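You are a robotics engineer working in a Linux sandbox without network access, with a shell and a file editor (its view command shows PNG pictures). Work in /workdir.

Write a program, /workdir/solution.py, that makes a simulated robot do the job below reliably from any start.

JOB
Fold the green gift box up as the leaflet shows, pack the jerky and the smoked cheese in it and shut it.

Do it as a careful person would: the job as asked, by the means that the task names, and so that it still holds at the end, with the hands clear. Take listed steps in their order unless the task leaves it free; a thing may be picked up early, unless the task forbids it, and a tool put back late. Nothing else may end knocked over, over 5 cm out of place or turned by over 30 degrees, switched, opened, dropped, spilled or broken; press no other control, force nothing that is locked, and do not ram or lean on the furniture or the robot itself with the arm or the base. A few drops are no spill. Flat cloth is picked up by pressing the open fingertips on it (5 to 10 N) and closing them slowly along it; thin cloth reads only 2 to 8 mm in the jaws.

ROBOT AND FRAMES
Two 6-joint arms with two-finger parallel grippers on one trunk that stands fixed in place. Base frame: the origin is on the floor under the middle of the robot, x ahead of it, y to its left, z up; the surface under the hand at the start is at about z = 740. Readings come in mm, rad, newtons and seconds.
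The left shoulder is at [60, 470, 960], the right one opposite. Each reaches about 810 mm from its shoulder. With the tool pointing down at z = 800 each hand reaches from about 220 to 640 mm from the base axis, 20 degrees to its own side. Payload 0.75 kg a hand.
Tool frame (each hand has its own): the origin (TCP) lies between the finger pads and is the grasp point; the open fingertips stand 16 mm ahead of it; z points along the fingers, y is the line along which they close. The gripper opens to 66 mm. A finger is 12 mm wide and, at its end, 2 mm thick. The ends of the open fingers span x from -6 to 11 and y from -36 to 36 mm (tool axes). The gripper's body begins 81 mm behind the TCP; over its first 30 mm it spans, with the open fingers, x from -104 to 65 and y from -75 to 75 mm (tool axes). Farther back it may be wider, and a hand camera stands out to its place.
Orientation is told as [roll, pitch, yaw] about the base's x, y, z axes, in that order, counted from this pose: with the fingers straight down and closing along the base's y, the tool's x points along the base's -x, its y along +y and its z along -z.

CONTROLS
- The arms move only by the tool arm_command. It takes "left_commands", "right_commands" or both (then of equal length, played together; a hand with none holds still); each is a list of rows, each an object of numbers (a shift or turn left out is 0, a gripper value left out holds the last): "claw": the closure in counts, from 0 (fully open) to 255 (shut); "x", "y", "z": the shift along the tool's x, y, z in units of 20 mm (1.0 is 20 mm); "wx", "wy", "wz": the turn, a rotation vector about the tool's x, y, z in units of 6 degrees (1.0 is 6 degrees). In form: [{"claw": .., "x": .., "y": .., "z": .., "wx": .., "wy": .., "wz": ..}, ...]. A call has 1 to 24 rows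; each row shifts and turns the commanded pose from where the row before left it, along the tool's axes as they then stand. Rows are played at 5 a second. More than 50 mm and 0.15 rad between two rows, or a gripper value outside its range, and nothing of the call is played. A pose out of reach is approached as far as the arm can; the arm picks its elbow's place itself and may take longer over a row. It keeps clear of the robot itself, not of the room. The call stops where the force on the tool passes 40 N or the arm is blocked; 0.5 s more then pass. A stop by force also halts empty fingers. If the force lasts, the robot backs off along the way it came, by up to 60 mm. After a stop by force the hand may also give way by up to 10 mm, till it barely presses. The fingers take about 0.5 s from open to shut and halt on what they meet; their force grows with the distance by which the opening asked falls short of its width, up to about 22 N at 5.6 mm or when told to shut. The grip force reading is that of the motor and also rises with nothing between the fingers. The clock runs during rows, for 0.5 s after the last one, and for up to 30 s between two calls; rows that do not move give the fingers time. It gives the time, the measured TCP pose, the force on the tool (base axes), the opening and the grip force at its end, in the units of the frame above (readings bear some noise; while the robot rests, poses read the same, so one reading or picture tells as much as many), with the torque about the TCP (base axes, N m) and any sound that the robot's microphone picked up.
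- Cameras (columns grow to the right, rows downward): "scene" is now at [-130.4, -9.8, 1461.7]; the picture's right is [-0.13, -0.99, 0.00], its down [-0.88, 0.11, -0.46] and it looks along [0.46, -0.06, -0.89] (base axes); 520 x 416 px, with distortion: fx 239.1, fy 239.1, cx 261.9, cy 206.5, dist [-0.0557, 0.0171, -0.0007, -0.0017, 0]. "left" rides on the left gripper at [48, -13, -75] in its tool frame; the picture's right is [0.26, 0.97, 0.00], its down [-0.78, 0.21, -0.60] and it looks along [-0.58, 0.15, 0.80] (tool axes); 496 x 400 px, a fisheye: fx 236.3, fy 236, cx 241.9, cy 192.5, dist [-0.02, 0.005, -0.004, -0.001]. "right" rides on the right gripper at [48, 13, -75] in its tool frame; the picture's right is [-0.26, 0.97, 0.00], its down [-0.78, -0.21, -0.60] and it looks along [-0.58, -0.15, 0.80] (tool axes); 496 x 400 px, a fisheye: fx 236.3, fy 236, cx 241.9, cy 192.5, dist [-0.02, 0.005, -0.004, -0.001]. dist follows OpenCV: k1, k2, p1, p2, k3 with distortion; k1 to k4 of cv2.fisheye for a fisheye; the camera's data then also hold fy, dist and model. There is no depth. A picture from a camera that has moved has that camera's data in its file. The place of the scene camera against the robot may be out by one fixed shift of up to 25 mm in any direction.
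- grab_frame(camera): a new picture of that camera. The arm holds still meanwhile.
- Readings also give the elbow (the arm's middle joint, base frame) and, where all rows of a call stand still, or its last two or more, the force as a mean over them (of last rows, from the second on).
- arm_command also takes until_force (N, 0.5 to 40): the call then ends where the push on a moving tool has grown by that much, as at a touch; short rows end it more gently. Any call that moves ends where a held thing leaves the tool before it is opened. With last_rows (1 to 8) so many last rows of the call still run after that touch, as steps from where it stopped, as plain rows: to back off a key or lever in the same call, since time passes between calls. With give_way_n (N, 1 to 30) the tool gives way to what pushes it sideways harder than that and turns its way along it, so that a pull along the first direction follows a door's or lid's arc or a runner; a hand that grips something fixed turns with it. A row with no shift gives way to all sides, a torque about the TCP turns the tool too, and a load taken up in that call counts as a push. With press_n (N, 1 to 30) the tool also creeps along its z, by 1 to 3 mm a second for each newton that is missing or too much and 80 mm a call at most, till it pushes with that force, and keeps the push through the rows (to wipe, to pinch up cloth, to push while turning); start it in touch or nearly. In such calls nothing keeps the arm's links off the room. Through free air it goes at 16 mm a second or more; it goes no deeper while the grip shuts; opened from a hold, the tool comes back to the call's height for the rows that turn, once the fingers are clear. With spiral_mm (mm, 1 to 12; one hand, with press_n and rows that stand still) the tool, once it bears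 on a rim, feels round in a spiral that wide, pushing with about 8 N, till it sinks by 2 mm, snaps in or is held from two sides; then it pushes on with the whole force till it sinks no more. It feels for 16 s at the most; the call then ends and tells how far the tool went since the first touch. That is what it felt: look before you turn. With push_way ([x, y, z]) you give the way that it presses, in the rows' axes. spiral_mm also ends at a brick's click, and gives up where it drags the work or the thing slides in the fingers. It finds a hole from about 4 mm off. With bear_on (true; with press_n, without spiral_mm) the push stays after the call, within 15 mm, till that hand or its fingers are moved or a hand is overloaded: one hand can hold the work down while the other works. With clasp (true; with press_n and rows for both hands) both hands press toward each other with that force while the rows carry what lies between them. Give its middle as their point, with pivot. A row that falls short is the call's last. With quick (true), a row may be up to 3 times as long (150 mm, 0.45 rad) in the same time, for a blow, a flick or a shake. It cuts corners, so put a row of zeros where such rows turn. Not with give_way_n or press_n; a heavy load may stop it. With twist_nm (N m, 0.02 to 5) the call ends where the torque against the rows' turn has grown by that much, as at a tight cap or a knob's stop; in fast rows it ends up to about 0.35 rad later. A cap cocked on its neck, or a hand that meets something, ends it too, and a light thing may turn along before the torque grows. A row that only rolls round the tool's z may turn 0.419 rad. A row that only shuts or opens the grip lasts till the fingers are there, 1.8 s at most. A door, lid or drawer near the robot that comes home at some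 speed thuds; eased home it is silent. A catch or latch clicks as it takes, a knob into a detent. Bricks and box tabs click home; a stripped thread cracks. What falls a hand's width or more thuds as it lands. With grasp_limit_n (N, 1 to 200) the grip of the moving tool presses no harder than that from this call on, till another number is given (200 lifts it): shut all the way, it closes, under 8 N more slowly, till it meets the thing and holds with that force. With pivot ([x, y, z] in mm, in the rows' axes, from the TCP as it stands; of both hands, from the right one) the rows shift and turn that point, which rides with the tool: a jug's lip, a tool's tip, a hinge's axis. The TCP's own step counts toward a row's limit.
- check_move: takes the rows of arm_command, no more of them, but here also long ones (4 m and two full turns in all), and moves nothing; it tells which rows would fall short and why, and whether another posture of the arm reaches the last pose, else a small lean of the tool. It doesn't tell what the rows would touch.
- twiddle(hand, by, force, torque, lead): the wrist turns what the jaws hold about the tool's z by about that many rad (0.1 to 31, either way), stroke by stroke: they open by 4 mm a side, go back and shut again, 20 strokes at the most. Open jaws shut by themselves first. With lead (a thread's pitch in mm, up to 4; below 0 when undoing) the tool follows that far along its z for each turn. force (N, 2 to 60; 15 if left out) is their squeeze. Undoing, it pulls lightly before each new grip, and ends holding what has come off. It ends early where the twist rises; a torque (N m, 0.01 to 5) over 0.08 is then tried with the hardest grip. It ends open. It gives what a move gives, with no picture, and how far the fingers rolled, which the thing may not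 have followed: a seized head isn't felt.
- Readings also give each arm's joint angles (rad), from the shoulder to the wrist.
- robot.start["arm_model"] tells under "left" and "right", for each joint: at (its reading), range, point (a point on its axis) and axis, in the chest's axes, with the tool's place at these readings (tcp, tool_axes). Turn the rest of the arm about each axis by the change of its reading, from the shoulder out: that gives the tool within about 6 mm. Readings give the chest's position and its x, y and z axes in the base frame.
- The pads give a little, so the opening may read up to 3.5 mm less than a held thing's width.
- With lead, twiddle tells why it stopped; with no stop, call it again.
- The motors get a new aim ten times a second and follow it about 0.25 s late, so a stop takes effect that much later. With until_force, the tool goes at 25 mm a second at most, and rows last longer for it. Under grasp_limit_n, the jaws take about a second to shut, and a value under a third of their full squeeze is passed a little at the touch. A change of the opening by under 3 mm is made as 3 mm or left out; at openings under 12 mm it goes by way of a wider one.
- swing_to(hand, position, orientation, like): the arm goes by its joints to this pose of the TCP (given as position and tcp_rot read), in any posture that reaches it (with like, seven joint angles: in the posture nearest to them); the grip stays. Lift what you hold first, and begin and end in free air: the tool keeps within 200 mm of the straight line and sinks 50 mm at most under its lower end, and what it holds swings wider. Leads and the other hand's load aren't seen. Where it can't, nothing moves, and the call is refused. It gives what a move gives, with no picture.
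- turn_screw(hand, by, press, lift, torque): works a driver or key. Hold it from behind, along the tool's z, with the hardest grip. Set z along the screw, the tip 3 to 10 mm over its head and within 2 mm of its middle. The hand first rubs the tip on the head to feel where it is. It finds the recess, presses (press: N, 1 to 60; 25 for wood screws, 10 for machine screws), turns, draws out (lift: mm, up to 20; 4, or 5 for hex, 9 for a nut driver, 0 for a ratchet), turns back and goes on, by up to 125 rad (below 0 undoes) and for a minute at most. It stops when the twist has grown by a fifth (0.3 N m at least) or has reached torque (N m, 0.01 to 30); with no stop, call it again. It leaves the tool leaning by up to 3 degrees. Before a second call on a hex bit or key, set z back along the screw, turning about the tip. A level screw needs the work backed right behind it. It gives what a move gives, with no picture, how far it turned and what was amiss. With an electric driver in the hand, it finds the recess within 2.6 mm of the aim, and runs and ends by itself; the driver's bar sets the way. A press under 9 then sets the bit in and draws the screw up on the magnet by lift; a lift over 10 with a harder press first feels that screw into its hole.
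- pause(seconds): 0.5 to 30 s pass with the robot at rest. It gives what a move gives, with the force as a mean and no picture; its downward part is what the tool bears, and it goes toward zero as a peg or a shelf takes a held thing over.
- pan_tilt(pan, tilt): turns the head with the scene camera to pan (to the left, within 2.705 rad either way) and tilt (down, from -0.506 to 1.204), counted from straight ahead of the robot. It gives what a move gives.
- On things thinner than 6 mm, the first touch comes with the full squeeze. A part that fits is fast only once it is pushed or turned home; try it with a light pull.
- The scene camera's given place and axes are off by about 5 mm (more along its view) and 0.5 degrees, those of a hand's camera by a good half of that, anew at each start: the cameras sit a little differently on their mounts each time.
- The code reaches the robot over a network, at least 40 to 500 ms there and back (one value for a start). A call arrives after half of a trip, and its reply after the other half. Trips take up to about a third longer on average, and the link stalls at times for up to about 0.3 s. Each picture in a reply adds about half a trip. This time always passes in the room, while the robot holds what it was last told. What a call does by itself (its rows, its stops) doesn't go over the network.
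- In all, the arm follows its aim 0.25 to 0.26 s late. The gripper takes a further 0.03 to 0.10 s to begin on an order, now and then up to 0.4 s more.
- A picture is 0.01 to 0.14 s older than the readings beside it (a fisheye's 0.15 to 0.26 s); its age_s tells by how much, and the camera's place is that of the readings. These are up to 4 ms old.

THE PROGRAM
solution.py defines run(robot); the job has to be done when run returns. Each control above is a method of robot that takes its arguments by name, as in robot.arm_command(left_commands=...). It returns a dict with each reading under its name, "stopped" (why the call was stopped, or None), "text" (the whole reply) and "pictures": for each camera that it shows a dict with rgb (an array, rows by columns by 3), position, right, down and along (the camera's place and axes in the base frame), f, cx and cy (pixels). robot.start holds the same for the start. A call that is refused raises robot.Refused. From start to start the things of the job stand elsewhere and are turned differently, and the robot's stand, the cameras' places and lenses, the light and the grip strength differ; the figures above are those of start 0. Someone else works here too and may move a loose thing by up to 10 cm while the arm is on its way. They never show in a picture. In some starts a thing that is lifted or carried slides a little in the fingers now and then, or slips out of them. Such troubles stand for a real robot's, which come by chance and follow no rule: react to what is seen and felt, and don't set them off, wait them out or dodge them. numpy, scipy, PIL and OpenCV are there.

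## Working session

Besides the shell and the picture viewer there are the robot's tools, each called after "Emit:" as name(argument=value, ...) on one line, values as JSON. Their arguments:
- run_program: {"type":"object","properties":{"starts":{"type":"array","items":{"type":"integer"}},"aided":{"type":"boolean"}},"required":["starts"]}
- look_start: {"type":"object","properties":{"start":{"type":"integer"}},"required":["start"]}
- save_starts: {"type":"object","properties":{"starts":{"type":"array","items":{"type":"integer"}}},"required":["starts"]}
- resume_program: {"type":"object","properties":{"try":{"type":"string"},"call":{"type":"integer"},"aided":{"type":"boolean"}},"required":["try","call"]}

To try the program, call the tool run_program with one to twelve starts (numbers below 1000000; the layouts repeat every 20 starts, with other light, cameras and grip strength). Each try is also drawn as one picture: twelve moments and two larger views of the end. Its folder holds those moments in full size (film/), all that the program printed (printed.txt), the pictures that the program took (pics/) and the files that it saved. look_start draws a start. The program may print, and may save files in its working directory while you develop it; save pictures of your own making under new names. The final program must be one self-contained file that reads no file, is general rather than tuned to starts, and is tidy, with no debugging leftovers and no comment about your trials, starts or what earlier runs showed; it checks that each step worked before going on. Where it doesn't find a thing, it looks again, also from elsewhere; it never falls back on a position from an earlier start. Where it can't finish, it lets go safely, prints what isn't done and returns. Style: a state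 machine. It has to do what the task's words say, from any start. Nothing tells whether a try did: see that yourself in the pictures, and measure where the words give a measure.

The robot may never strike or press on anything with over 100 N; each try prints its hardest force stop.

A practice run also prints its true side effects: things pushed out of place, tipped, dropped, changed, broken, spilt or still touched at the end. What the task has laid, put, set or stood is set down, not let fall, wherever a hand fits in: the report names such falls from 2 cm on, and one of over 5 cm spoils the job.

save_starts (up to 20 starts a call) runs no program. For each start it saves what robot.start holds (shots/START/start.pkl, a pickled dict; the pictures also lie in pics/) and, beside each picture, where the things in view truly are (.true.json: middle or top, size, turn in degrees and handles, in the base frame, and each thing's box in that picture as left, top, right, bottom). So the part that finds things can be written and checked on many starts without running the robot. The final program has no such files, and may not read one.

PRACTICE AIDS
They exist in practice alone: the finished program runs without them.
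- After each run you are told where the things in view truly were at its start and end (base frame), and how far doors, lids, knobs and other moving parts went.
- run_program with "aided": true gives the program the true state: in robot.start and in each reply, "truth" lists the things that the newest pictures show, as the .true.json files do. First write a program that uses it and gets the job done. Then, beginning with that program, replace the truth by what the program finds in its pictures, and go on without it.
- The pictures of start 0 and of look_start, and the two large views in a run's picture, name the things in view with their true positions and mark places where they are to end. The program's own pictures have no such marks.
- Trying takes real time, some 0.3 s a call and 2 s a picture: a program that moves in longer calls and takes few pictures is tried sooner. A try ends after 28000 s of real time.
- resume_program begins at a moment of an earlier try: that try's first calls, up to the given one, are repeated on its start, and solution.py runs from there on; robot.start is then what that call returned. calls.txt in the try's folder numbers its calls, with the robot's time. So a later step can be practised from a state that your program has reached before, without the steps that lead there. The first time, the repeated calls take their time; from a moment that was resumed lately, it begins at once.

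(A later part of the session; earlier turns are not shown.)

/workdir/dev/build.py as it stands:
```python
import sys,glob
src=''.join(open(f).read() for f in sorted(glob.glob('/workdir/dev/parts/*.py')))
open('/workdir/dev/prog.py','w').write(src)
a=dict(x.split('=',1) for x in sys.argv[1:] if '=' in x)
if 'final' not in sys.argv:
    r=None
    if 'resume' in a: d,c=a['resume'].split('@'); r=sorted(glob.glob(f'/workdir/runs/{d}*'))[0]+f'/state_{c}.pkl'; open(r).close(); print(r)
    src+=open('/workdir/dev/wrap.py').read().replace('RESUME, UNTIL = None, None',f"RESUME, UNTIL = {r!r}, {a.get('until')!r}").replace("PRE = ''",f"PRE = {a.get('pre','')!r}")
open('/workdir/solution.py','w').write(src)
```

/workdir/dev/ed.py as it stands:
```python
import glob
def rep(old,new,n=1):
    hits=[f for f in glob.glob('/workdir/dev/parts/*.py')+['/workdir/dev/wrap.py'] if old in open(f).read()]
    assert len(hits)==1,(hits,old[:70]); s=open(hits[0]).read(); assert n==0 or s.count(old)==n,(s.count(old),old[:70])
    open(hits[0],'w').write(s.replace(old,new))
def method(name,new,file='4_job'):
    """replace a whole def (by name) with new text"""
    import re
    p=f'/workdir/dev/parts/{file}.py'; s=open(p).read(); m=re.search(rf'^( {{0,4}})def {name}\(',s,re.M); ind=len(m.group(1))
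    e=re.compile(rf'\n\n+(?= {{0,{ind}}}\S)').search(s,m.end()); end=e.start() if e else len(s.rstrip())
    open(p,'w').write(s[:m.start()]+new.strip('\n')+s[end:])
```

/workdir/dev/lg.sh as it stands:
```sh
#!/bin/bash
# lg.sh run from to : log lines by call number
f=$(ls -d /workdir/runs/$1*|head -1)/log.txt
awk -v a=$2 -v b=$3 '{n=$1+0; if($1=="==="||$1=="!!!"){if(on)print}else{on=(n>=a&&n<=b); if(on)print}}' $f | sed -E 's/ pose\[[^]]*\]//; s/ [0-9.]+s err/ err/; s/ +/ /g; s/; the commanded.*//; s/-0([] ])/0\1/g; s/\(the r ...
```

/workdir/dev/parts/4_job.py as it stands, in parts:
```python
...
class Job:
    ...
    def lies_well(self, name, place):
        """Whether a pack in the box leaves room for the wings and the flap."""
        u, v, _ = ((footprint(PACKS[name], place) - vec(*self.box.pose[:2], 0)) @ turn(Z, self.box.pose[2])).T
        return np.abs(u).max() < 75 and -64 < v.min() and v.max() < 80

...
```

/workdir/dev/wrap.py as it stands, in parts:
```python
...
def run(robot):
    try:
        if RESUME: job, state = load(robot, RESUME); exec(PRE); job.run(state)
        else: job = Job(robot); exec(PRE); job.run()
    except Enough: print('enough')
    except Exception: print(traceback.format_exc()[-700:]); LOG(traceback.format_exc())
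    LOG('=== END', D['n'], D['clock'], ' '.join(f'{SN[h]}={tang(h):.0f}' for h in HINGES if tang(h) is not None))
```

```bash
cd /workdir; sed -i 's/exec(PRE); job.run(state)/job.first = state; exec(PRE); job.run(job.first)/' dev/wrap.py; grep -n "exec(PRE)" dev/wrap.py; python3 dev/build.py resume=071_start62@460 until=shut_lid pre="job.first=('pack','jerky')"
```

```text
123:        if RESUME: job, state = load(robot, RESUME); job.first = state; exec(PRE); job.run(job.first)
124:        else: job = Job(robot); exec(PRE); job.run()
/workdir/runs/071_start62/state_460.pkl
```

Emit:
resume_program(try="071_start62", call=460, aided=true)

```text
start 62: the program ran to its end; ended at 1039 s after 68 calls; force stops 0; side effects: none; picture: runs/075_start62/film.png
truly, at the start (base frame, mm): green gift box middle [382.0, 94.0, 741.0], turned 20.0 degrees; jerky middle [320.0, -180.0, 750.0], turned 87.0 degrees; green gift box inside top [381.0, 96.0, 743.0], turned 20.0 degrees; smoked cheese middle [598.0, -156.0, 751.0], turned 160.0 degrees; green gift box inner wall middle [438.0, -64.0, 741.0], turned to -0.0 degrees (shut 90.0, open 0.0); green gift box left front ear middle [311.0, -45.0, 741.0], turned to -0.0 degrees (shut 90.0, open 0.0); green gift box wall top middle [428.0, -36.0, 741.0], turned to -0.0 degrees (shut 90.0, open 0.0); green gift box back wall middle [345.0, 196.0, 741.0], turned to -0.0 degrees (shut 90.0, open 0.0); green gift box front wall middle [418.0, -8.0, 741.0], turned to -0.0 degrees (shut 90.0, open 0.0); green gift box left side middle [275.0, 56.0, 741.0], turned to -0.0 degrees (shut 90.0, open 0.0); green gift box left back ear middle [239.0, 158.0, 741.0], turned to 0.0 degrees (shut 90.0, open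 0.0); green gift box right side middle [488.0, 132.0, 741.0], turned to -0.0 degrees (shut 90.0, open 0.0); green gift box right back ear middle [452.0, 234.0, 741.0], turned to 0.0 degrees (shut 90.0, open 0.0); green gift box lid middle [311.0, 293.0, 741.0], turned to 0.0 degrees (shut 90.0, open 0.0); green gift box left lid wing middle [213.0, 262.0, 741.0], turned to 0.0 degrees (shut 90.0, open 0.0); green gift box right front ear middle [524.0, 31.0, 741.0], turned to -0.0 degrees (shut 90.0, open 0.0)
truly, at the end (base frame, mm): green gift box middle [363.0, -7.0, 741.0], turned 0.0 degrees; jerky middle [332.0, -2.0, 753.0], turned 89.0 degrees; green gift box inside top [363.0, -6.0, 743.0], turned 0.0 degrees; smoked cheese middle [394.0, -7.0, 754.0], turned -90.0 degrees; green gift box wall top middle [363.0, -86.0, 795.0], turned to 85.2 degrees (shut 90.0, open 0.0); green gift box front wall middle [363.0, -89.0, 768.0], turned to 89.5 degrees (shut 90.0, open 0.0); green gift box inner wall middle [363.0, -82.0, 769.0], turned to 94.0 degrees (shut 90.0, open 0.0); green gift box right front ear middle [421.0, -86.0, 768.0], turned to 89.6 degrees (shut 90.0, open 0.0); green gift box left front ear middle [305.0, -86.0, 768.0], turned to 89.6 degrees (shut 90.0, open 0.0); green gift box right side middle [450.0, -7.0, 768.0], turned to 89.1 degrees (shut 90.0, open 0.0); green gift box left side middle [276.0, -7.0, 768.0], turned to 89.2 degrees (shut 90.0, open 0.0); green gift box lid flap middle [364.0, 250.0, 866.0], turned to 68.5 degrees (shut 90.0, open 0.0); green gift box right back ear middle [421.0, 71.0, 768.0], turned to 90.0 degrees (shut 90.0, open 0.0); green gift box left back ear middle [306.0, 71.0, 768.0], turned to 90.0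 degrees (shut 90.0, open 0.0); green gift box back wall middle [363.0, 97.0, 755.0], turned to 30.8 degrees (shut 90.0, open 0.0); green gift box left lid wing middle [281.0, 179.0, 826.0], turned to 87.4 degrees (shut 90.0, open 0.0)
truly, parts that move: green gift box inner wall turns from 90 (shut) to 0 (open) degrees: -0 at the start, -0.3 to 125.7 on the way, 94 at the end; green gift box left front ear turns from 90 (shut) to 0 (open) degrees: -0 at the start, -71.3 to 142.1 on the way, 89.6 at the end; green gift box wall top turns from 90 (shut) to 0 (open) degrees: -0 at the start, -1.7 to 88.4 on the way, 85.2 at the end; green gift box back wall turns from 90 (shut) to 0 (open) degrees: -0 at the start, -1.8 to 90.5 on the way, 30.8 at the end; green gift box front wall turns from 90 (shut) to 0 (open) degrees: -0 at the start, -5.5 to 90.6 on the way, 89.5 at the end; green gift box left side turns from 90 (shut) to 0 (open) degrees: -0 at the start, -0 to 158.8 on the way, 89.2 at the end; green gift box left back ear turns from 90 (shut) to 0 (open) degrees: 0 at the start, -71.3 to 157.9 on the way, 90 at the end; green gift box right side turns from 90 (shut) to 0 (open) degrees: -0 at the start, -0 to 157.7 on the way, 89.1 at the end
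enough
```

```bash
cd /workdir; dev/lg.sh 075_start62 460 540 130
```

```text
461 look:974 r[0 -117 128] e[0 -2 -2] F[4 6 -2] o66 box[-5 -2 1 0 0]
463 LOOK right True n166 s0.93 err[5.4 3.5 0.6] B=30~1/31 Fl=54~1/68 RBe=94~3/90
463 PACK right smoked cheese 0.00 [298.4 -73.5 36. ] err[-299.6 82.5] 56
463 PACK right jerky 0.00 [300.4 -69.5 39. ] err[-140.6 185.5] -47
464 rest:967 r[312 -319 201] e[2 1 1] F[6 3 2] o66 box[363 -7 1 0 0]
465 PACK scene jerky 0.67 [ 450. -254. 87.] err[9. 1.] 1
466 close_look:1612 r[389 -291 77] e[0 -3 2] F[-8 -4 1] o66 box[363 -7 1 0 0]
468 PACK right jerky 0.78 [ 452. -252. 87.] err[11. 3.] 1
469 pick:1633 r[452 -253 66] e[0 -1 -1] F[-9 -3 1] o66 box[363 -7 1 0 0]
470 pick:1634 r[453 -253 21] e[1 -1 0] F[1 1 3] o66 box[363 -7 1 0 0]
471 pick:1636 r[453 -253 12] e[1 -1 -1] F[2 2 3] o66 box[363 -7 1 0 0]
472 pick:1639 r[452 -253 7] e[0 -1 0] F[-1 0 4] o66 box[363 -7 1 0 0]
473 pick:1640 r[452 -253 6] e[0 -1 -1] F[-2 0 3] o50 box[363 -7 1 0 0]
474 pick:1642 r[451 -255 37] e[-1 -3 -2] F[-2 0 -7] o50 box[363 -7 1 0 0]
475 LOOK scene True n312 s0.86 err[7.1 2.9 0.2] Fl=54~1/68 RBe=95~3/90?
476 carry_over_wall:1759 r[-31 -165 37] e[-1 0 -2] F[8 6 -6] o50 box[-7 -3 1 0 0]
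477 carry_over_wall:1760 r[-31 4 32] e[-1 -2 -3] F[7 11 -6] o50 box[-7 -3 1 0 0]
478 put:1650 r[-31 5 25] e[-1 -1 -3] F[0 1 3] o50 box[-7 -3 1 0 0]
479 put:1651 r[-31 4 8] e[-1 -2 -3] F[0 -1 7] o50 box[-7 -3 1 0 0]
480 put:1652 r[-32 4 7] e[-2 -2 -4] F[-2 -2 4] o59 box[-7 -3 1 0 0]
481 put:1653 r[-30 5 92] e[0 -1 -3] F[-1 0 -5] o59 box[-7 -3 1 0 0]
482 look:974 r[1 -115 128] e[1 0 -2] F[9 9 -2] o66 box[-7 -3 1 0 0]
484 LOOK right True n168 s0.95 err[5.7 3.7 0.5] B=29~1/31 Fl=54~1/68 RBe=96~3/90
484 PACK right smoked cheese 0.01 [356.7 -63.3 114. ] err[-241.3 92.7] -46
484 PACK right jerky 0.76 [338.7 4.7 90. ] err[5.7 6.7] 0
=== pack ('smoked cheese',) call 484 t=960
485 look:974 r[1 -116 129] e[1 -1 -1] F[10 11 -1] o66 box[-6 -4 1 -1 0]
487 LOOK right True n171 s0.94 err[5.9 3.6 0.5] B=29~1/31 Fl=54~1/68 RBe=96~3/90
487 PACK right smoked cheese 0.01 [356.9 -61.4 114. ] err[-241.1 94.6] -46
487 PACK right jerky 0.76 [338.9 6.6 90. ] err[5.9 8.6] 0
488 rest:967 r[309 -320 199] e[-1 0 -1] F[7 5 0] o66 box[363 -7 1 0 0]
489 PACK scene smoked cheese 0.54 [ 614. -154. 162.] err[16. 2.] 2
490 close_look:1612 r[544 -194 76] e[-3 -2 1] F[-15 -9 1] o66 box[363 -7 1 0 0]
492 PACK right smoked cheese 0.70 [ 610. -150. 162.] err[12. 6.] 2
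493 rest:966 r[547 -193 109] e[0 0 -1] F[-1 0 -5] o66 box[363 -7 1 0 0]
494 rest:967 r[309 -318 200] e[-1 2 0] F[7 3 0] o66 box[363 -7 1 0 0]
496 close_look:1612 r[543 -188 74] e[-1 0 -1] F[-16 -8 0] o66 box[363 -7 1 0 0]
498 PACK right smoked cheese 0.71 [ 608. -150. 162.] err[10. 6.] 2
499 pick:1633 r[607 -149 67] e[-1 1 0] F[3 2 3] o66 box[363 -7 1 0 0]
500 pick:1634 r[607 -151 21] e[-1 -1 -2] F[3 1 1] o66 box[363 -7 1 0 0]
501 pick:1636 r[607 -150 14] e[-1 0 -1] F[-13 -11 3] o66 box[363 -7 1 0 0]
502 pick:1639 r[608 -149 8] e[0 1 1] F[-13 -10 4] o66 box[363 -7 1 0 0]
503 pick:1640 r[610 -149 8] e[2 1 1] F[-5 -4 3] o44 box[363 -7 1 0 0]
504 pick:1642 r[607 -150 35] e[-1 0 -4] F[15 10 -7] o44 box[363 -7 1 0 0]
505 set_aside:1720 r[541 -174 39] e[1 1 -1] F[12 8 -6] o44 box[363 -7 1 0 0]
506 put:1650 r[540 -175 27] e[0 0 2] F[2 2 3] o44 box[363 -7 1 0 0]
507 put:1651 r[539 -175 7] e[-1 0 0] F[-9 -8 7] o44 box[363 -7 1 0 0]
508 put:1652 r[542 -173 8] e[2 2 1] F[1 -1 2] o53 box[363 -7 1 0 0]
509 put:1653 r[539 -175 95] e[-1 0 2] F[1 0 -5] o53 box[363 -7 1 0 0]
510 close_look:1612 r[481 -213 75] e[1 -1 0] F[10 8 -4] o66 box[363 -7 1 0 0]
512 PACK right smoked cheese 0.75 [ 540. -175. 162.] err[11. 4.] 1
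513 pick:1633 r[540 -175 68] e[0 0 1] F[-7 -6 2] o66 box[363 -7 1 0 0]
514 pick:1634 r[540 -175 24] e[0 0 1] F[2 0 3] o66 box[363 -7 1 0 0]
515 pick:1636 r[539 -175 15] e[-1 0 0] F[2 2 2] o66 box[363 -7 1 0 0]
516 pick:1639 r[539 -175 7] e[-1 0 0] F[1 0 3] o66 box[363 -7 1 0 0]
517 pick:1640 r[539 -176 6] e[-1 -1 -1] F[-2 0 4] o44 box[363 -7 1 0 0]
518 pick:1642 r[539 -175 39] e[-1 0 0] F[4 1 -6] o44 box[363 -7 1 0 0]
519 LOOK scene True n291 s0.86 err[7.4 3.1 0.3] Fl=54~1/68 RBe=97~2/90
520 carry_over_wall:1759 r[31 -165 38] e[0 0 -1] F[8 5 -6] o44 box[-7 -3 1 0 0]
521 carry_over_wall:1760 r[31 5 33] e[0 -1 -3] F[11 14 -6] o44 box[-7 -3 1 0 0]
522 put:1650 r[31 5 27] e[0 -1 -2] F[-1 1 2] o44 box[-7 -3 1 0 0]
523 put:1651 r[30 3 7] e[-1 -3 -3] F[-5 -6 5] o44 box[-7 -3 1 0 0]
524 put:1652 r[30 3 7] e[-1 -3 -3] F[-2 -1 2] o53 box[-7 -3 1 0 0]
525 put:1653 r[32 5 96] e[1 -1 0] F[0 0 -4] o53 box[-7 -3 1 0 0]
526 look:974 r[-1 -113 131] e[-1 2 1] F[9 10 -2] o66 box[-7 -3 1 0 0]
528 LOOK right True n175 s0.94 err[5.8 3.3 0.4] B=29~1/31 Fl=54~1/68 RBe=97~2/90
528 PACK right smoked cheese 0.79 [400.8 2.3 90. ] err[6.8 9.3] 0
528 PACK right jerky 0.76 [336.8 6.3 90. ] err[4.8 8.3] 1
=== shut_lid () call 528 t=1039
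=== END 528 1038.8 F=90 T=85 I=94 B=31 Lid=-1 Fl=68 Rs=89 Rw=87 RFe=90 RBe=90 Ls=89 Lw=87 LFe=90 LBe=90
```

```bash
cd /workdir; python3 dev/build.py resume=071_start62@460 until=shut_lid pre="job.first=('pack','jerky');DROPS['jerky']=[-147,-120];DROPS['smoked cheese']=[-15]"
```

```text
/workdir/runs/071_start62/state_460.pkl
```

Emit:
resume_program(try="071_start62", call=460, aided=true)

```text
start 62: the program ran to its end; ended at 1134 s after 137 calls; force stops 0; side effects: smoked cheese was let fall 4 cm into its place; picture: runs/076_start62/film.png
truly, at the start (base frame, mm): green gift box middle [382.0, 94.0, 741.0], turned 20.0 degrees; jerky middle [320.0, -180.0, 750.0], turned 87.0 degrees; green gift box inside top [381.0, 96.0, 743.0], turned 20.0 degrees; smoked cheese middle [598.0, -156.0, 751.0], turned 160.0 degrees; green gift box inner wall middle [438.0, -64.0, 741.0], turned to -0.0 degrees (shut 90.0, open 0.0); green gift box left front ear middle [311.0, -45.0, 741.0], turned to -0.0 degrees (shut 90.0, open 0.0); green gift box wall top middle [428.0, -36.0, 741.0], turned to -0.0 degrees (shut 90.0, open 0.0); green gift box back wall middle [345.0, 196.0, 741.0], turned to -0.0 degrees (shut 90.0, open 0.0); green gift box front wall middle [418.0, -8.0, 741.0], turned to -0.0 degrees (shut 90.0, open 0.0); green gift box left side middle [275.0, 56.0, 741.0], turned to -0.0 degrees (shut 90.0, open 0.0); green gift box left back ear middle [239.0, 158.0, 741.0], turned to 0.0 degrees (shut 90.0, open 0.0); green gift box right side middle [488.0, 132.0, 741.0], turned to -0.0 degrees (shut 90.0, open 0.0); green gift box right back ear middle [452.0, 234.0, 741.0], turned to 0.0 degrees (shut 90.0, open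 0.0); green gift box lid middle [311.0, 293.0, 741.0], turned to 0.0 degrees (shut 90.0, open 0.0); green gift box left lid wing middle [213.0, 262.0, 741.0], turned to 0.0 degrees (shut 90.0, open 0.0); green gift box right front ear middle [524.0, 31.0, 741.0], turned to -0.0 degrees (shut 90.0, open 0.0)
truly, at the end (base frame, mm): green gift box middle [363.0, -3.0, 741.0], turned -1.0 degrees; jerky middle [334.0, 1.0, 753.0], turned 89.0 degrees; green gift box inside top [363.0, -2.0, 743.0], turned -1.0 degrees; smoked cheese middle [394.0, -19.0, 754.0], turned -88.0 degrees; green gift box wall top middle [362.0, -82.0, 795.0], turned to 85.1 degrees (shut 90.0, open 0.0); green gift box front wall middle [362.0, -85.0, 768.0], turned to 89.5 degrees (shut 90.0, open 0.0); green gift box inner wall middle [362.0, -78.0, 769.0], turned to 94.1 degrees (shut 90.0, open 0.0); green gift box left side middle [276.0, -2.0, 768.0], turned to 89.2 degrees (shut 90.0, open 0.0); green gift box right side middle [449.0, -4.0, 768.0], turned to 89.1 degrees (shut 90.0, open 0.0); green gift box lid flap middle [365.0, 254.0, 866.0], turned to 68.5 degrees (shut 90.0, open 0.0); green gift box left back ear middle [306.0, 75.0, 768.0], turned to 90.0 degrees (shut 90.0, open 0.0); green gift box right back ear middle [421.0, 74.0, 768.0], turned to 90.0 degrees (shut 90.0, open 0.0); green gift box back wall middle [364.0, 101.0, 755.0], turned to 30.6 degrees (shut 90.0, open 0.0); green gift box left lid wing middle [281.0, 184.0, 826.0], turned to 87.4 degrees (shut 90.0, open 0.0); green gift box lid middle [364.0, 191.0, 806.0], turned to -1.0 degrees (shut 90.0, open 0.0); green gift box right lid wing middle [448.0, 183.0, 826.0], turned to 86.8 degrees (shut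 90.0, open 0.0)
truly, parts that move: green gift box inner wall turns from 90 (shut) to 0 (open) degrees: -0 at the start, -0 to 94.1 on the way, 94.1 at the end; green gift box left front ear turns from 90 (shut) to 0 (open) degrees: -0 at the start, -0 to 89.6 on the way, 89.6 at the end; green gift box wall top turns from 90 (shut) to 0 (open) degrees: -0 at the start, -0 to 85.2 on the way, 85.1 at the end; green gift box back wall turns from 90 (shut) to 0 (open) degrees: -0 at the start, -0 to 30.8 on the way, 30.6 at the end; green gift box front wall turns from 90 (shut) to 0 (open) degrees: -0 at the start, -0 to 89.5 on the way, 89.5 at the end; green gift box left side turns from 90 (shut) to 0 (open) degrees: -0 at the start, -0 to 89.2 on the way, 89.2 at the end; green gift box left back ear turns from 90 (shut) to 0 (open) degrees: 0 at the start, 0 to 90 on the way, 90 at the end; green gift box right side turns from 90 (shut) to 0 (open) degrees: -0 at the start, -0 to 89.1 on the way, 89.1 at the end
DROP jerky hand [-30 -147 49] held [-38 -153 54] -> [-38 -145 10] yaw 86.0 tilt 0
@ 482 pack: test drop
DROP jerky hand [-30 -119 61] held [-37 -122 64] -> [-34 -144 10] yaw 89.0 tilt 0
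@ 512 pack: test drop
DROP smoked cheese hand [31 -11 50] held [26 -14 56] -> [25 -19 14] yaw -88.0 tilt 0
@ 586 pack: test drop
enough
```

```bash
cd /workdir; dev/lg.sh 076_start62 476 700 130 | grep -v "rest:\|let_go\|draw_back\|look:"
```

```text
476 carry_over_wall:1759 r[-31 -164 37] e[-1 1 -2] F[6 6 -5] o50 box[-7 -3 1 0 0]
477 carry_over_wall:1760 r[-30 -147 49] e[0 -1 -1] F[1 2 3] o50 box[-7 -3 1 0 0]
479 carry_over_wall:1760 r[-31 -147 49] e[-1 -1 -2] F[1 2 3] o58 box[-7 -3 1 0 0]
482 DROP jerky hand [-30 -147 49] held [-38 -153 54] -> [-38 -145 10] yaw 86.0 tilt 0
!!! TROUBLE test drop
=== pack ('jerky',) call 490 t=964
493 LOOK right True n159 s0.89 err[5.8 3.8 0.5] B=29~1/31 Fl=54~1/68 RBe=95~2/90
493 PACK right smoked cheese 0.00 [328.8 -71.2 21. ] err[-269.2 84.8] 41
493 PACK right jerky 0.00 [300.8 -43.2 177. ] err[-31.2 105.8] -89
495 PACK scene jerky 0.71 [ 338. -148. 84.] err[6. 1.] -2
498 PACK right jerky 0.80 [ 340. -146. 87.] err[8. 3.] 1
499 pick:1633 r[340 -147 66] e[0 -1 -1] F[-5 -4 3] o66 box[363 -7 1 0 0]
500 pick:1634 r[341 -148 22] e[1 -2 1] F[0 1 4] o66 box[363 -7 1 0 0]
501 pick:1636 r[341 -148 13] e[1 -2 0] F[1 0 3] o66 box[363 -7 1 0 0]
502 pick:1639 r[341 -148 7] e[1 -2 0] F[0 0 3] o66 box[363 -7 1 0 0]
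503 pick:1640 r[341 -147 7] e[1 -1 0] F[1 1 6] o50 box[363 -7 1 0 0]
504 pick:1642 r[340 -148 36] e[0 -2 -3] F[0 0 -7] o50 box[363 -7 1 0 0]
505 LOOK scene True n325 s0.86 err[7.1 3.3 0.3] B=28~1/31 Lid=2~1/-1 Fl=54~1/68 RBe=96~2/90
506 carry_over_wall:1759 r[-29 -165 37] e[1 0 -2] F[0 1 -2] o50 box[-7 -3 1 0 0]
507 carry_over_wall:1760 r[-30 -119 61] e[0 0 0] F[-6 -5 1] o50 box[-7 -3 1 0 0]
509 carry_over_wall:1760 r[-29 -118 61] e[1 0 0] F[-5 -4 2] o58 box[-7 0 1 -1 0]
512 DROP jerky hand [-30 -119 61] held [-37 -122 64] -> [-34 -144 10] yaw 89.0 tilt 0
!!! TROUBLE test drop
=== pack ('jerky',) call 520 t=1007
523 LOOK right True n155 s0.91 err[5.2 4.1 0.9] B=28~1/31 Lid=2~1/-1 Fl=54~1/68 RBe=96~2/90
523 PACK right smoked cheese 0.00 [326.2 -69.9 18. ] err[-271.8 86.1] 38
523 PACK right jerky 0.00 [308.2 -25.9 57. ] err[-28.8 122.1] -32
525 PACK scene jerky 0.74 [ 344. -148. 90.] err[7. 0.] 1
528 PACK right jerky 0.81 [ 346. -144. 90.] err[9. 4.] 1
529 pick:1633 r[346 -145 68] e[0 -1 1] F[-6 -4 2] o66 box[363 -4 1 -1 0]
530 pick:1634 r[347 -144 22] e[1 0 1] F[2 2 4] o66 box[363 -4 1 -1 0]
531 pick:1636 r[346 -144 14] e[0 0 1] F[1 2 4] o66 box[363 -4 1 -1 0]
532 pick:1639 r[346 -145 7] e[0 -1 0] F[0 0 4] o66 box[363 -4 1 -1 0]
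533 pick:1640 r[347 -145 7] e[1 -1 0] F[1 1 3] o50 box[363 -4 1 -1 0]
534 pick:1642 r[345 -146 36] e[-1 -2 -3] F[0 -1 -7] o50 box[363 -4 1 -1 0]
535 LOOK scene True n330 s0.89 err[6.4 3.6 0.9] B=27~1/31 Lid=3~1/-1 Fl=53~1/68 RBe=97~2/90
536 carry_over_wall:1759 r[-31 -166 38] e[-1 -1 -1] F[7 5 -6] o50 box[-6 -4 1 -1 0]
537 carry_over_wall:1760 r[-29 4 32] e[1 -2 -4] F[8 13 -7] o50 box[-6 -4 1 -1 0]
538 put:1650 r[-30 4 26] e[0 -2 -3] F[-1 -1 3] o50 box[-6 -4 1 -1 0]
539 put:1651 r[-30 4 9] e[0 -2 -1] F[0 0 7] o50 box[-6 -4 1 -1 0]
540 put:1652 r[-30 3 7] e[0 -3 -3] F[-1 0 2] o59 box[-6 -4 1 -1 0]
541 put:1653 r[-30 3 96] e[0 -3 0] F[-1 -1 -5] o59 box[-6 -4 1 -1 0]
544 LOOK right True n174 s0.95 err[5.3 4.3 1. ] B=27~1/31 Lid=3~1/-1 Fl=53~1/68 RBe=97~2/90
544 PACK right smoked cheese 0.01 [356.3 -57.7 114. ] err[-241.7 98.3] -46
544 PACK right jerky 0.74 [338.3 8.3 90. ] err[4.3 7.3] 1
=== pack ('smoked cheese',) call 544 t=1046
547 LOOK right True n175 s0.93 err[5.4 4.2 1. ] B=28~1/31 Lid=2~1/-1 Fl=54~1/68 RBe=97~2/90
547 PACK right smoked cheese 0.01 [356.4 -57.8 114. ] err[-241.6 98.2] -46
547 PACK right jerky 0.74 [338.4 8.2 90. ] err[4.4 7.2] 1
549 PACK scene smoked cheese 0.55 [ 614. -154. 162.] err[16. 2.] 2
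552 PACK right smoked cheese 0.71 [ 610. -150. 162.] err[12. 6.] 2
558 PACK right smoked cheese 0.71 [ 608. -150. 162.] err[10. 6.] 2
559 pick:1633 r[606 -151 63] e[-2 -1 -4] F[-6 -6 3] o66 box[363 -4 1 -1 0]
560 pick:1634 r[609 -150 24] e[1 0 1] F[-1 -2 3] o66 box[363 -4 1 -1 0]
561 pick:1636 r[609 -149 16] e[1 1 1] F[-8 -6 3] o66 box[363 -4 1 -1 0]
562 pick:1639 r[610 -148 9] e[2 2 2] F[-4 -3 3] o66 box[363 -4 1 -1 0]
563 pick:1640 r[609 -148 8] e[1 2 1] F[0 -1 3] o44 box[363 -4 1 -1 0]
564 pick:1642 r[606 -150 36] e[-2 0 -3] F[12 10 -6] o44 box[363 -4 1 -1 0]
565 set_aside:1720 r[536 -156 37] e[-3 4 -2] F[10 10 -7] o44 box[363 -4 1 -1 0]
566 put:1650 r[536 -156 26] e[-4 4 1] F[1 1 2] o44 box[363 -4 1 -1 0]
567 put:1651 r[537 -157 8] e[-3 3 0] F[-10 -9 7] o44 box[363 -4 1 -1 0]
568 put:1652 r[539 -156 8] e[-1 4 0] F[-8 -7 4] o53 box[363 -4 1 -1 0]
569 put:1653 r[538 -158 92] e[-2 2 0] F[-1 -1 -5] o53 box[363 -4 1 -1 0]
572 PACK right smoked cheese 0.75 [ 538. -156. 162.] err[11. 4.] 0
573 pick:1633 r[537 -156 67] e[-1 0 0] F[-10 -9 1] o66 box[363 -4 1 -1 0]
574 pick:1634 r[539 -156 25] e[1 0 2] F[2 1 3] o66 box[363 -4 1 -1 0]
575 pick:1636 r[538 -156 16] e[0 0 1] F[0 -1 3] o66 box[363 -4 1 -1 0]
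576 pick:1639 r[538 -155 8] e[0 1 1] F[0 0 3] o66 box[363 -4 1 -1 0]
577 pick:1640 r[537 -157 6] e[-1 -1 -1] F[-2 -2 3] o44 box[363 -4 1 -1 0]
578 pick:1642 r[537 -156 38] e[-1 0 -1] F[1 1 -6] o44 box[363 -4 1 -1 0]
579 LOOK scene True n327 s0.87 err[6.4 3.7 0.7] B=27~1/31 Lid=3~1/-1 Fl=53~1/68 RBe=98~2/90
580 carry_over_wall:1759 r[32 -167 39] e[1 -2 0] F[8 6 -6] o44 box[-6 -4 1 -1 0]
581 carry_over_wall:1760 r[31 -11 50] e[0 0 -1] F[-11 -16 0] o44 box[-6 -4 1 -1 0]
583 carry_over_wall:1760 r[32 -10 50] e[1 0 -1] F[4 5 0] o52 box[-6 -3 1 -1 0]
586 DROP smoked cheese hand [31 -11 50] held [26 -14 56] -> [25 -19 14] yaw -88.0 tilt 0
!!! TROUBLE test drop
=== pack ('smoked cheese',) call 594 t=1131
597 LOOK right True n165 s0.92 err[5.6 3.5 1. ] B=27~1/31 Lid=3~1/-1 Fl=54~1/68 RBe=98~2/90
597 PACK right smoked cheese 0.79 [402.6 -7.5 93. ] err[ 8.6 11.5] 1
597 PACK right jerky 0.76 [338.6 10.5 90. ] err[4.6 9.5] 1
=== shut_lid () call 597 t=1134
=== END 597 1133.9 F=90 T=85 I=94 B=31 Lid=-1 Fl=68 Rs=89 Rw=87 RFe=90 RBe=90 Ls=89 Lw=87 LFe=90 LBe=90
```

```bash
cd /workdir/dev; python3 - <<'E'
from ed import *
rep("-64 < v.min()","-58 < v.min()")
E
cd ..; python3 dev/build.py resume=071_start62@460 until=shut_lid pre="job.first=('pack','jerky');job.TRIES=9;DROPS['jerky']=[-100,-85,-60];DROPS['smoked cheese']=[-40]"
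```

```text
/workdir/runs/071_start62/state_460.pkl
```

Emit:
resume_program(try="071_start62", call=460, aided=true)

```text
start 62: the program ran to its end; ended at 1325 s after 272 calls; force stops 0; side effects: none; picture: runs/077_start62/film.png
truly, at the start (base frame, mm): green gift box middle [382.0, 94.0, 741.0], turned 20.0 degrees; jerky middle [320.0, -180.0, 750.0], turned 87.0 degrees; green gift box inside top [381.0, 96.0, 743.0], turned 20.0 degrees; smoked cheese middle [598.0, -156.0, 751.0], turned 160.0 degrees; green gift box inner wall middle [438.0, -64.0, 741.0], turned to -0.0 degrees (shut 90.0, open 0.0); green gift box left front ear middle [311.0, -45.0, 741.0], turned to -0.0 degrees (shut 90.0, open 0.0); green gift box wall top middle [428.0, -36.0, 741.0], turned to -0.0 degrees (shut 90.0, open 0.0); green gift box back wall middle [345.0, 196.0, 741.0], turned to -0.0 degrees (shut 90.0, open 0.0); green gift box front wall middle [418.0, -8.0, 741.0], turned to -0.0 degrees (shut 90.0, open 0.0); green gift box left side middle [275.0, 56.0, 741.0], turned to -0.0 degrees (shut 90.0, open 0.0); green gift box left back ear middle [239.0, 158.0, 741.0], turned to 0.0 degrees (shut 90.0, open 0.0); green gift box right side middle [488.0, 132.0, 741.0], turned to -0.0 degrees (shut 90.0, open 0.0); green gift box right back ear middle [452.0, 234.0, 741.0], turned to 0.0 degrees (shut 90.0, open 0.0); green gift box lid middle [311.0, 293.0, 741.0], turned to 0.0 degrees (shut 90.0, open 0.0); green gift box left lid wing middle [213.0, 262.0, 741.0], turned to 0.0 degrees (shut 90.0, open 0.0); green gift box right front ear middle [524.0, 31.0, 741.0], turned to -0.0 degrees (shut 90.0, open 0.0)
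truly, at the end (base frame, mm): green gift box middle [298.0, -115.0, 741.0], turned -12.0 degrees; jerky middle [272.0, -106.0, 753.0], turned 77.0 degrees; green gift box inside top [298.0, -114.0, 743.0], turned -12.0 degrees; smoked cheese middle [318.0, -150.0, 780.0], turned -101.0 degrees; green gift box wall top middle [282.0, -192.0, 795.0], turned to 84.9 degrees (shut 90.0, open 0.0); green gift box front wall middle [281.0, -195.0, 768.0], turned to 89.5 degrees (shut 90.0, open 0.0); green gift box inner wall middle [283.0, -188.0, 769.0], turned to 94.3 degrees (shut 90.0, open 0.0); breaker points middle [383.0, -463.0, 748.0], turned -90.0 degrees; green gift box right side middle [383.0, -133.0, 768.0], turned to 89.0 degrees (shut 90.0, open 0.0); condenser middle [458.0, -463.0, 748.0], turned -90.0 degrees; green gift box lid flap middle [350.0, 141.0, 859.0], turned to 68.3 degrees (shut 90.0, open 0.0); green gift box left side middle [213.0, -98.0, 768.0], turned to 89.1 degrees (shut 90.0, open 0.0); breaker plate middle [409.0, -560.0, 749.0], turned -90.0 degrees; green gift box right back ear middle [370.0, -50.0, 768.0], turned to 89.9 degrees (shut 90.0, open 0.0); green gift box left back ear middle [257.0, -27.0, 768.0], turned to 89.9 degrees (shut 90.0, open 0.0); green gift box left lid wing middle [255.0, 87.0, 822.0], turned to 87.1 degrees (shut 90.0, open 0.0)
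truly, parts that move: green gift box inner wall turns from 90 (shut) to 0 (open) degrees: -0 at the start, -0 to 94.3 on the way, 94.3 at the end; green gift box left front ear turns from 90 (shut) to 0 (open) degrees: -0 at the start, -0 to 89.6 on the way, 89.6 at the end; green gift box wall top turns from 90 (shut) to 0 (open) degrees: -0 at the start, -0 to 85.2 on the way, 84.9 at the end; green gift box back wall turns from 90 (shut) to 0 (open) degrees: -0 at the start, -0 to 30.8 on the way, 28.5 at the end; green gift box front wall turns from 90 (shut) to 0 (open) degrees: -0 at the start, -0 to 89.5 on the way, 89.5 at the end; green gift box left side turns from 90 (shut) to 0 (open) degrees: -0 at the start, -0 to 89.2 on the way, 89.1 at the end; green gift box left back ear turns from 90 (shut) to 0 (open) degrees: 0 at the start, 0 to 90 on the way, 89.9 at the end; green gift box right side turns from 90 (shut) to 0 (open) degrees: -0 at the start, -0 to 89.1 on the way, 89 at the end
DROP jerky hand [-33 -99 71] held [-39 -103 76] -> [-41 -147 10] yaw 89.0 tilt 0
@ 482 pack: test drop
DROP jerky hand [-33 -79 71] held [-39 -81 75] -> [-42 -142 10] yaw 91.0 tilt 0
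@ 511 pack: test drop
DROP jerky hand [-34 -56 69] held [-39 -60 72] -> [-36 -26 39] yaw 89.0 tilt 29
@ 540 pack: test drop
DROP smoked cheese hand [30 -40 59] held [25 -44 66] -> [25 -41 42] yaw -91.0 tilt 37
@ 607 pack: test drop
@ 620 pack: a finger has come down on the smoked cheese
@ 634 pack: a finger has come down on the smoked cheese
@ 648 pack: a finger has come down on the smoked cheese
@ 662 pack: a finger has come down on the smoked cheese
@ 676 pack: a finger has come down on the smoked cheese
@ 690 pack: a finger has come down on the smoked cheese
@ 704 pack: a finger has come down on the smoked cheese
@ 718 pack: a finger has come down on the smoked cheese
Not done: pack smoked cheese, shut_lid, press_lid
```

```bash
cd /workdir; dev/lg.sh 077_start62 476 900 130 | grep -v "rest:\|let_go\|draw_back\|look:\|LOOK\| 0\.0[0-9] \|put:165[03]" | head -90
```

```text
476 carry_over_wall:1759 r[-31 -165 37] e[-1 0 -2] F[7 5 -5] o50 box[-7 -3 1 0 0]
477 carry_over_wall:1760 r[-33 -99 71] e[-3 1 -2] F[-7 -8 0] o50 box[-7 -3 1 0 0]
479 carry_over_wall:1760 r[-32 -99 71] e[-2 0 -1] F[-5 -4 0] o58 box[-8 -2 1 -1 0]
482 DROP jerky hand [-33 -99 71] held [-39 -103 76] -> [-41 -147 10] yaw 89.0 tilt 0
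!!! TROUBLE test drop
=== pack ('jerky',) call 489 t=963
494 PACK scene jerky 0.75 [ 336. -150. 90.] err[7. 1.] 1
497 PACK right jerky 0.80 [ 336. -146. 90.] err[7. 5.] 1
498 pick:1633 r[335 -145 66] e[-1 1 -1] F[-7 -5 2] o66 box[362 -6 1 -1 0]
499 pick:1634 r[335 -146 23] e[-1 0 2] F[0 2 4] o66 box[362 -6 1 -1 0]
500 pick:1636 r[335 -147 14] e[-1 -1 1] F[1 1 4] o66 box[362 -6 1 -1 0]
501 pick:1639 r[335 -147 7] e[-1 -1 0] F[1 2 4] o66 box[362 -6 1 -1 0]
502 pick:1640 r[334 -148 6] e[-2 -2 -1] F[-4 -2 5] o50 box[362 -6 1 -1 0]
503 pick:1642 r[336 -147 37] e[0 -1 -2] F[-1 -1 -6] o50 box[362 -6 1 -1 0]
505 carry_over_wall:1759 r[-29 -163 38] e[1 2 -1] F[-2 2 0] o50 box[-7 -3 1 -1 0]
506 carry_over_wall:1760 r[-33 -79 71] e[-3 0 -1] F[-5 -6 1] o50 box[-7 -3 1 -1 0]
508 carry_over_wall:1760 r[-32 -78 71] e[-2 0 -1] F[-5 -7 1] o58 box[-7 -2 1 -1 0]
511 DROP jerky hand [-33 -79 71] held [-39 -81 75] -> [-42 -142 10] yaw 91.0 tilt 0
!!! TROUBLE test drop
=== pack ('jerky',) call 518 t=1005
523 PACK scene jerky 0.70 [ 332. -146. 90.] err[ 5. -1.] -1
526 PACK right jerky 0.80 [ 334. -142. 90.] err[7. 3.] -1
527 pick:1633 r[335 -142 66] e[1 0 -1] F[-7 -6 2] o66 box[362 -5 1 -1 0]
528 pick:1634 r[335 -143 20] e[1 -1 -1] F[2 3 3] o66 box[362 -5 1 -1 0]
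529 pick:1636 r[335 -143 13] e[1 -1 0] F[1 1 3] o66 box[362 -5 1 -1 0]
530 pick:1639 r[335 -143 7] e[1 -1 0] F[0 1 3] o66 box[362 -5 1 -1 0]
531 pick:1640 r[334 -143 7] e[0 -1 0] F[-3 -2 3] o50 box[362 -5 1 -1 0]
532 pick:1642 r[334 -143 37] e[0 -1 -2] F[0 -2 -7] o50 box[362 -5 1 -1 0]
534 carry_over_wall:1759 r[-29 -165 37] e[1 0 -2] F[-2 0 -1] o50 box[-7 -3 1 -1 0]
535 carry_over_wall:1760 r[-34 -56 69] e[-4 1 -3] F[-6 -9 1] o50 box[-7 -3 1 -1 0]
537 carry_over_wall:1760 r[-32 -55 70] e[-2 3 -2] F[-5 -6 1] o58 box[-7 -4 1 -1 0] T=85
540 DROP jerky hand [-34 -56 69] held [-39 -60 72] -> [-36 -26 39] yaw 89.0 tilt 29
!!! TROUBLE test drop
=== pack ('jerky',) call 547 t=1047
550 PACK right jerky 0.37 [336.1 -10. 90. ] err[ 3.1 18. ] 1
551 pick:1633 r[333 -10 68] e[-3 0 1] F[-8 -12 2] o60 box[362 -6 1 -1 0]
552 pick:1634 r[334 -9 22] e[-2 1 1] F[2 1 3] o60 box[362 -6 1 -1 0]
553 pick:1636 r[334 -9 13] e[-2 1 0] F[0 1 3] o60 box[362 -6 1 -1 0]
554 pick:1639 r[334 -9 7] e[-2 1 0] F[2 0 3] o60 box[362 -6 1 -1 0]
555 pick:1640 r[333 -11 5] e[-3 -1 -2] F[-4 -6 3] o50 box[362 -7 1 -1 0]
556 pick:1642 r[333 -10 35] e[-3 0 -4] F[0 0 -7] o50 box[361 -9 1 -1 0]
558 pack:1783 r[-32 5 38] e[-2 -1 -2] F[-8 -15 1] o50 box[-7 -6 1 -1 0]
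560 put:1651 r[-32 5 5] e[-2 -1 -3] F[1 2 5] o50 box[-7 -6 1 -1 0]
561 put:1652 r[-34 5 5] e[-4 -1 -3] F[-7 -12 4] o59 box[-6 -6 1 -1 0] B=30
565 PACK right jerky 0.72 [335.5 -1.1 87. ] err[4.5 7.9] -1
=== pack ('smoked cheese',) call 565 t=1073
568 PACK right jerky 0.73 [335.7 -0.7 87. ] err[4.7 8.3] -1
570 PACK scene smoked cheese 0.55 [ 614. -154. 162.] err[16. 2.] 2
573 PACK right smoked cheese 0.71 [ 610. -150. 162.] err[12. 6.] 2
579 PACK right smoked cheese 0.71 [ 608. -150. 162.] err[10. 6.] 2
580 pick:1633 r[607 -150 66] e[-1 0 -1] F[3 2 4] o66 box[362 -9 1 -1 0]
581 pick:1634 r[608 -150 24] e[0 0 1] F[2 1 3] o66 box[362 -9 1 -1 0]
582 pick:1636 r[609 -148 15] e[1 2 0] F[2 2 2] o66 box[362 -9 1 -1 0]
583 pick:1639 r[609 -149 10] e[1 1 3] F[-5 -4 3] o66 box[362 -9 1 -1 0]
584 pick:1640 r[609 -149 8] e[1 1 1] F[-7 -6 4] o44 box[362 -9 1 -1 0]
585 pick:1642 r[605 -150 36] e[-3 0 -3] F[12 10 -7] o44 box[362 -9 1 -1 0]
586 set_aside:1720 r[538 -173 38] e[-2 2 -1] F[12 8 -6] o44 box[362 -9 1 -1 0]
588 put:1651 r[537 -175 8] e[-3 0 0] F[-9 -8 7] o44 box[362 -9 1 -1 0]
589 put:1652 r[538 -175 8] e[-2 0 0] F[-7 -7 3] o53 box[362 -9 1 -1 0]
593 PACK right smoked cheese 0.75 [ 540. -175. 162.] err[13. 4.] 1
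594 pick:1633 r[538 -175 68] e[-2 0 1] F[-8 -6 1] o66 box[362 -9 1 -1 0]
595 pick:1634 r[539 -175 22] e[-1 0 -1] F[-1 -1 3] o66 box[362 -9 1 -1 0]
596 pick:1636 r[538 -175 14] e[-2 0 -1] F[-1 -1 2] o66 box[362 -9 1 -1 0]
597 pick:1639 r[539 -174 7] e[-1 1 0] F[3 1 4] o66 box[362 -9 1 -1 0]
598 pick:1640 r[538 -176 6] e[-2 -1 -1] F[-1 -1 4] o44 box[362 -9 1 -1 0]
599 pick:1642 r[538 -175 36] e[-2 0 -3] F[0 0 -7] o44 box[362 -9 1 -1 0]
601 carry_over_wall:1759 r[31 -166 38] e[0 -1 -1] F[7 6 -7] o44 box[-7 -4 1 -1 0]
602 carry_over_wall:1760 r[30 -40 59] e[-1 -1 -2] F[-10 -14 0] o44 box[-7 -4 1 -1 0]
604 carry_over_wall:1760 r[30 -40 59] e[-1 -2 -2] F[-6 -7 0] o52 box[-7 -4 1 -1 0]
607 DROP smoked cheese hand [30 -40 59] held [25 -44 66] -> [25 -41 42] yaw -91.0 tilt 37
!!! TROUBLE test drop
=== pack ('smoked cheese',) call 614 t=1154
617 PACK right smoked cheese 0.40 [413.5 -20.9 123. ] err[20.5 25.1] 34
617 PACK right jerky 0.73 [335.5 1.1 87. ] err[ 4.5 10.1] -1
618 pick:1633 r[414 -22 67] e[1 -1 0] F[-11 -15 1] o53 box[362 -9 1 -1 0]
619 pick:1634 r[414 -6 49] e[1 15 26] F[-5 -5 19] o52 box[362 -9 1 -1 0]
620 pick:1636 r[414 -3 47] e[1 18 32] F[-8 -6 22] o52 box[362 -9 1 -1 0]
!!! TROUBLE a finger has come down on the smoked cheese
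=== pack ('smoked cheese',) call 628 t=1176
631 PACK right smoked cheese 0.42 [403.7 -34.1 120. ] err[17.7 23.9] 32
631 PACK right jerky 0.68 [331.7 -8.1 87. ] err[4.7 7.9] 1
632 pick:1633 r[404 -35 65] e[0 -1 -2] F[-9 -14 0] o53 box[358 -16 1 -2 0]
633 pick:1634 r[405 -17 49] e[1 17 26] F[-5 -4 20] o54 box[358 -16 1 -2 0]
634 pick:1636 r[405 -15 48] e[2 19 33] F[-6 -4 24] o55 box[358 -16 1 -2 0]
!!! TROUBLE a finger has come down on the smoked cheese
=== pack ('smoked cheese',) call 642 t=1197
645 PACK right smoked cheese 0.43 [395.1 -56.9 114. ] err[19.1 18.1] 28
645 PACK right jerky 0.65 [327.1 -24.9 87. ] err[6.1 6.1] 3
646 pick:1633 r[395 -57 65] e[0 0 -2] F[-9 -12 1] o55 box[351 -33 1 -4 0]
647 pick:1634 r[398 -39 51] e[3 18 28] F[1 5 22] o55 box[351 -33 1 -4 0]
```

```bash
cd /workdir; ls dev dev/parts; wc -l dev/parts/*; cat dev/build.py
```

```text
dev:
__pycache__
an1.py
an2.py
an3.py
an4.py
an5.py
an6.py
an7.py
an8.py
an9.py
build.py
cal0.pkl
cal0.py
cam.py
clear.py
dry.py
dry2.py
ed.py
fl.py
fl2.py
fl3.py
fl4.py
geo.py
lg.sh
lib0.py
lib1.py
lib2.py
lib3.py
lk.py
mont.py
near.py
parts
prog.py
reg.py
resume.txt
s1.py
solution_A.py
spots.py
stage_front.py
stage_sides_ears.py
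t1.py
t2.py
tv.py
wrap.py

dev/parts:
1_base.py
2_vision.py
3_motion.py
4_job.py
  223 dev/parts/1_base.py
  358 dev/parts/2_vision.py
  260 dev/parts/3_motion.py
 1074 dev/parts/4_job.py
 1915 total
import sys,glob
src=''.join(open(f).read() for f in sorted(glob.glob('/workdir/dev/parts/*.py')))
open('/workdir/dev/prog.py','w').write(src)
a=dict(x.split('=',1) for x in sys.argv[1:] if '=' in x)
if 'final' not in sys.argv:
    r=None
    if 'resume' in a: d,c=a['resume'].split('@'); r=sorted(glob.glob(f'/workdir/runs/{d}*'))[0]+f'/state_{c}.pkl'; open(r).close(); print(r)
    src+=open('/workdir/dev/wrap.py').read().replace('RESUME, UNTIL = None, None',f"RESUME, UNTIL = {r!r}, {a.get('until')!r}").replace("PRE = ''",f"PRE = {a.get('pre','')!r}")
open('/workdir/solution.py','w').write(src)
```

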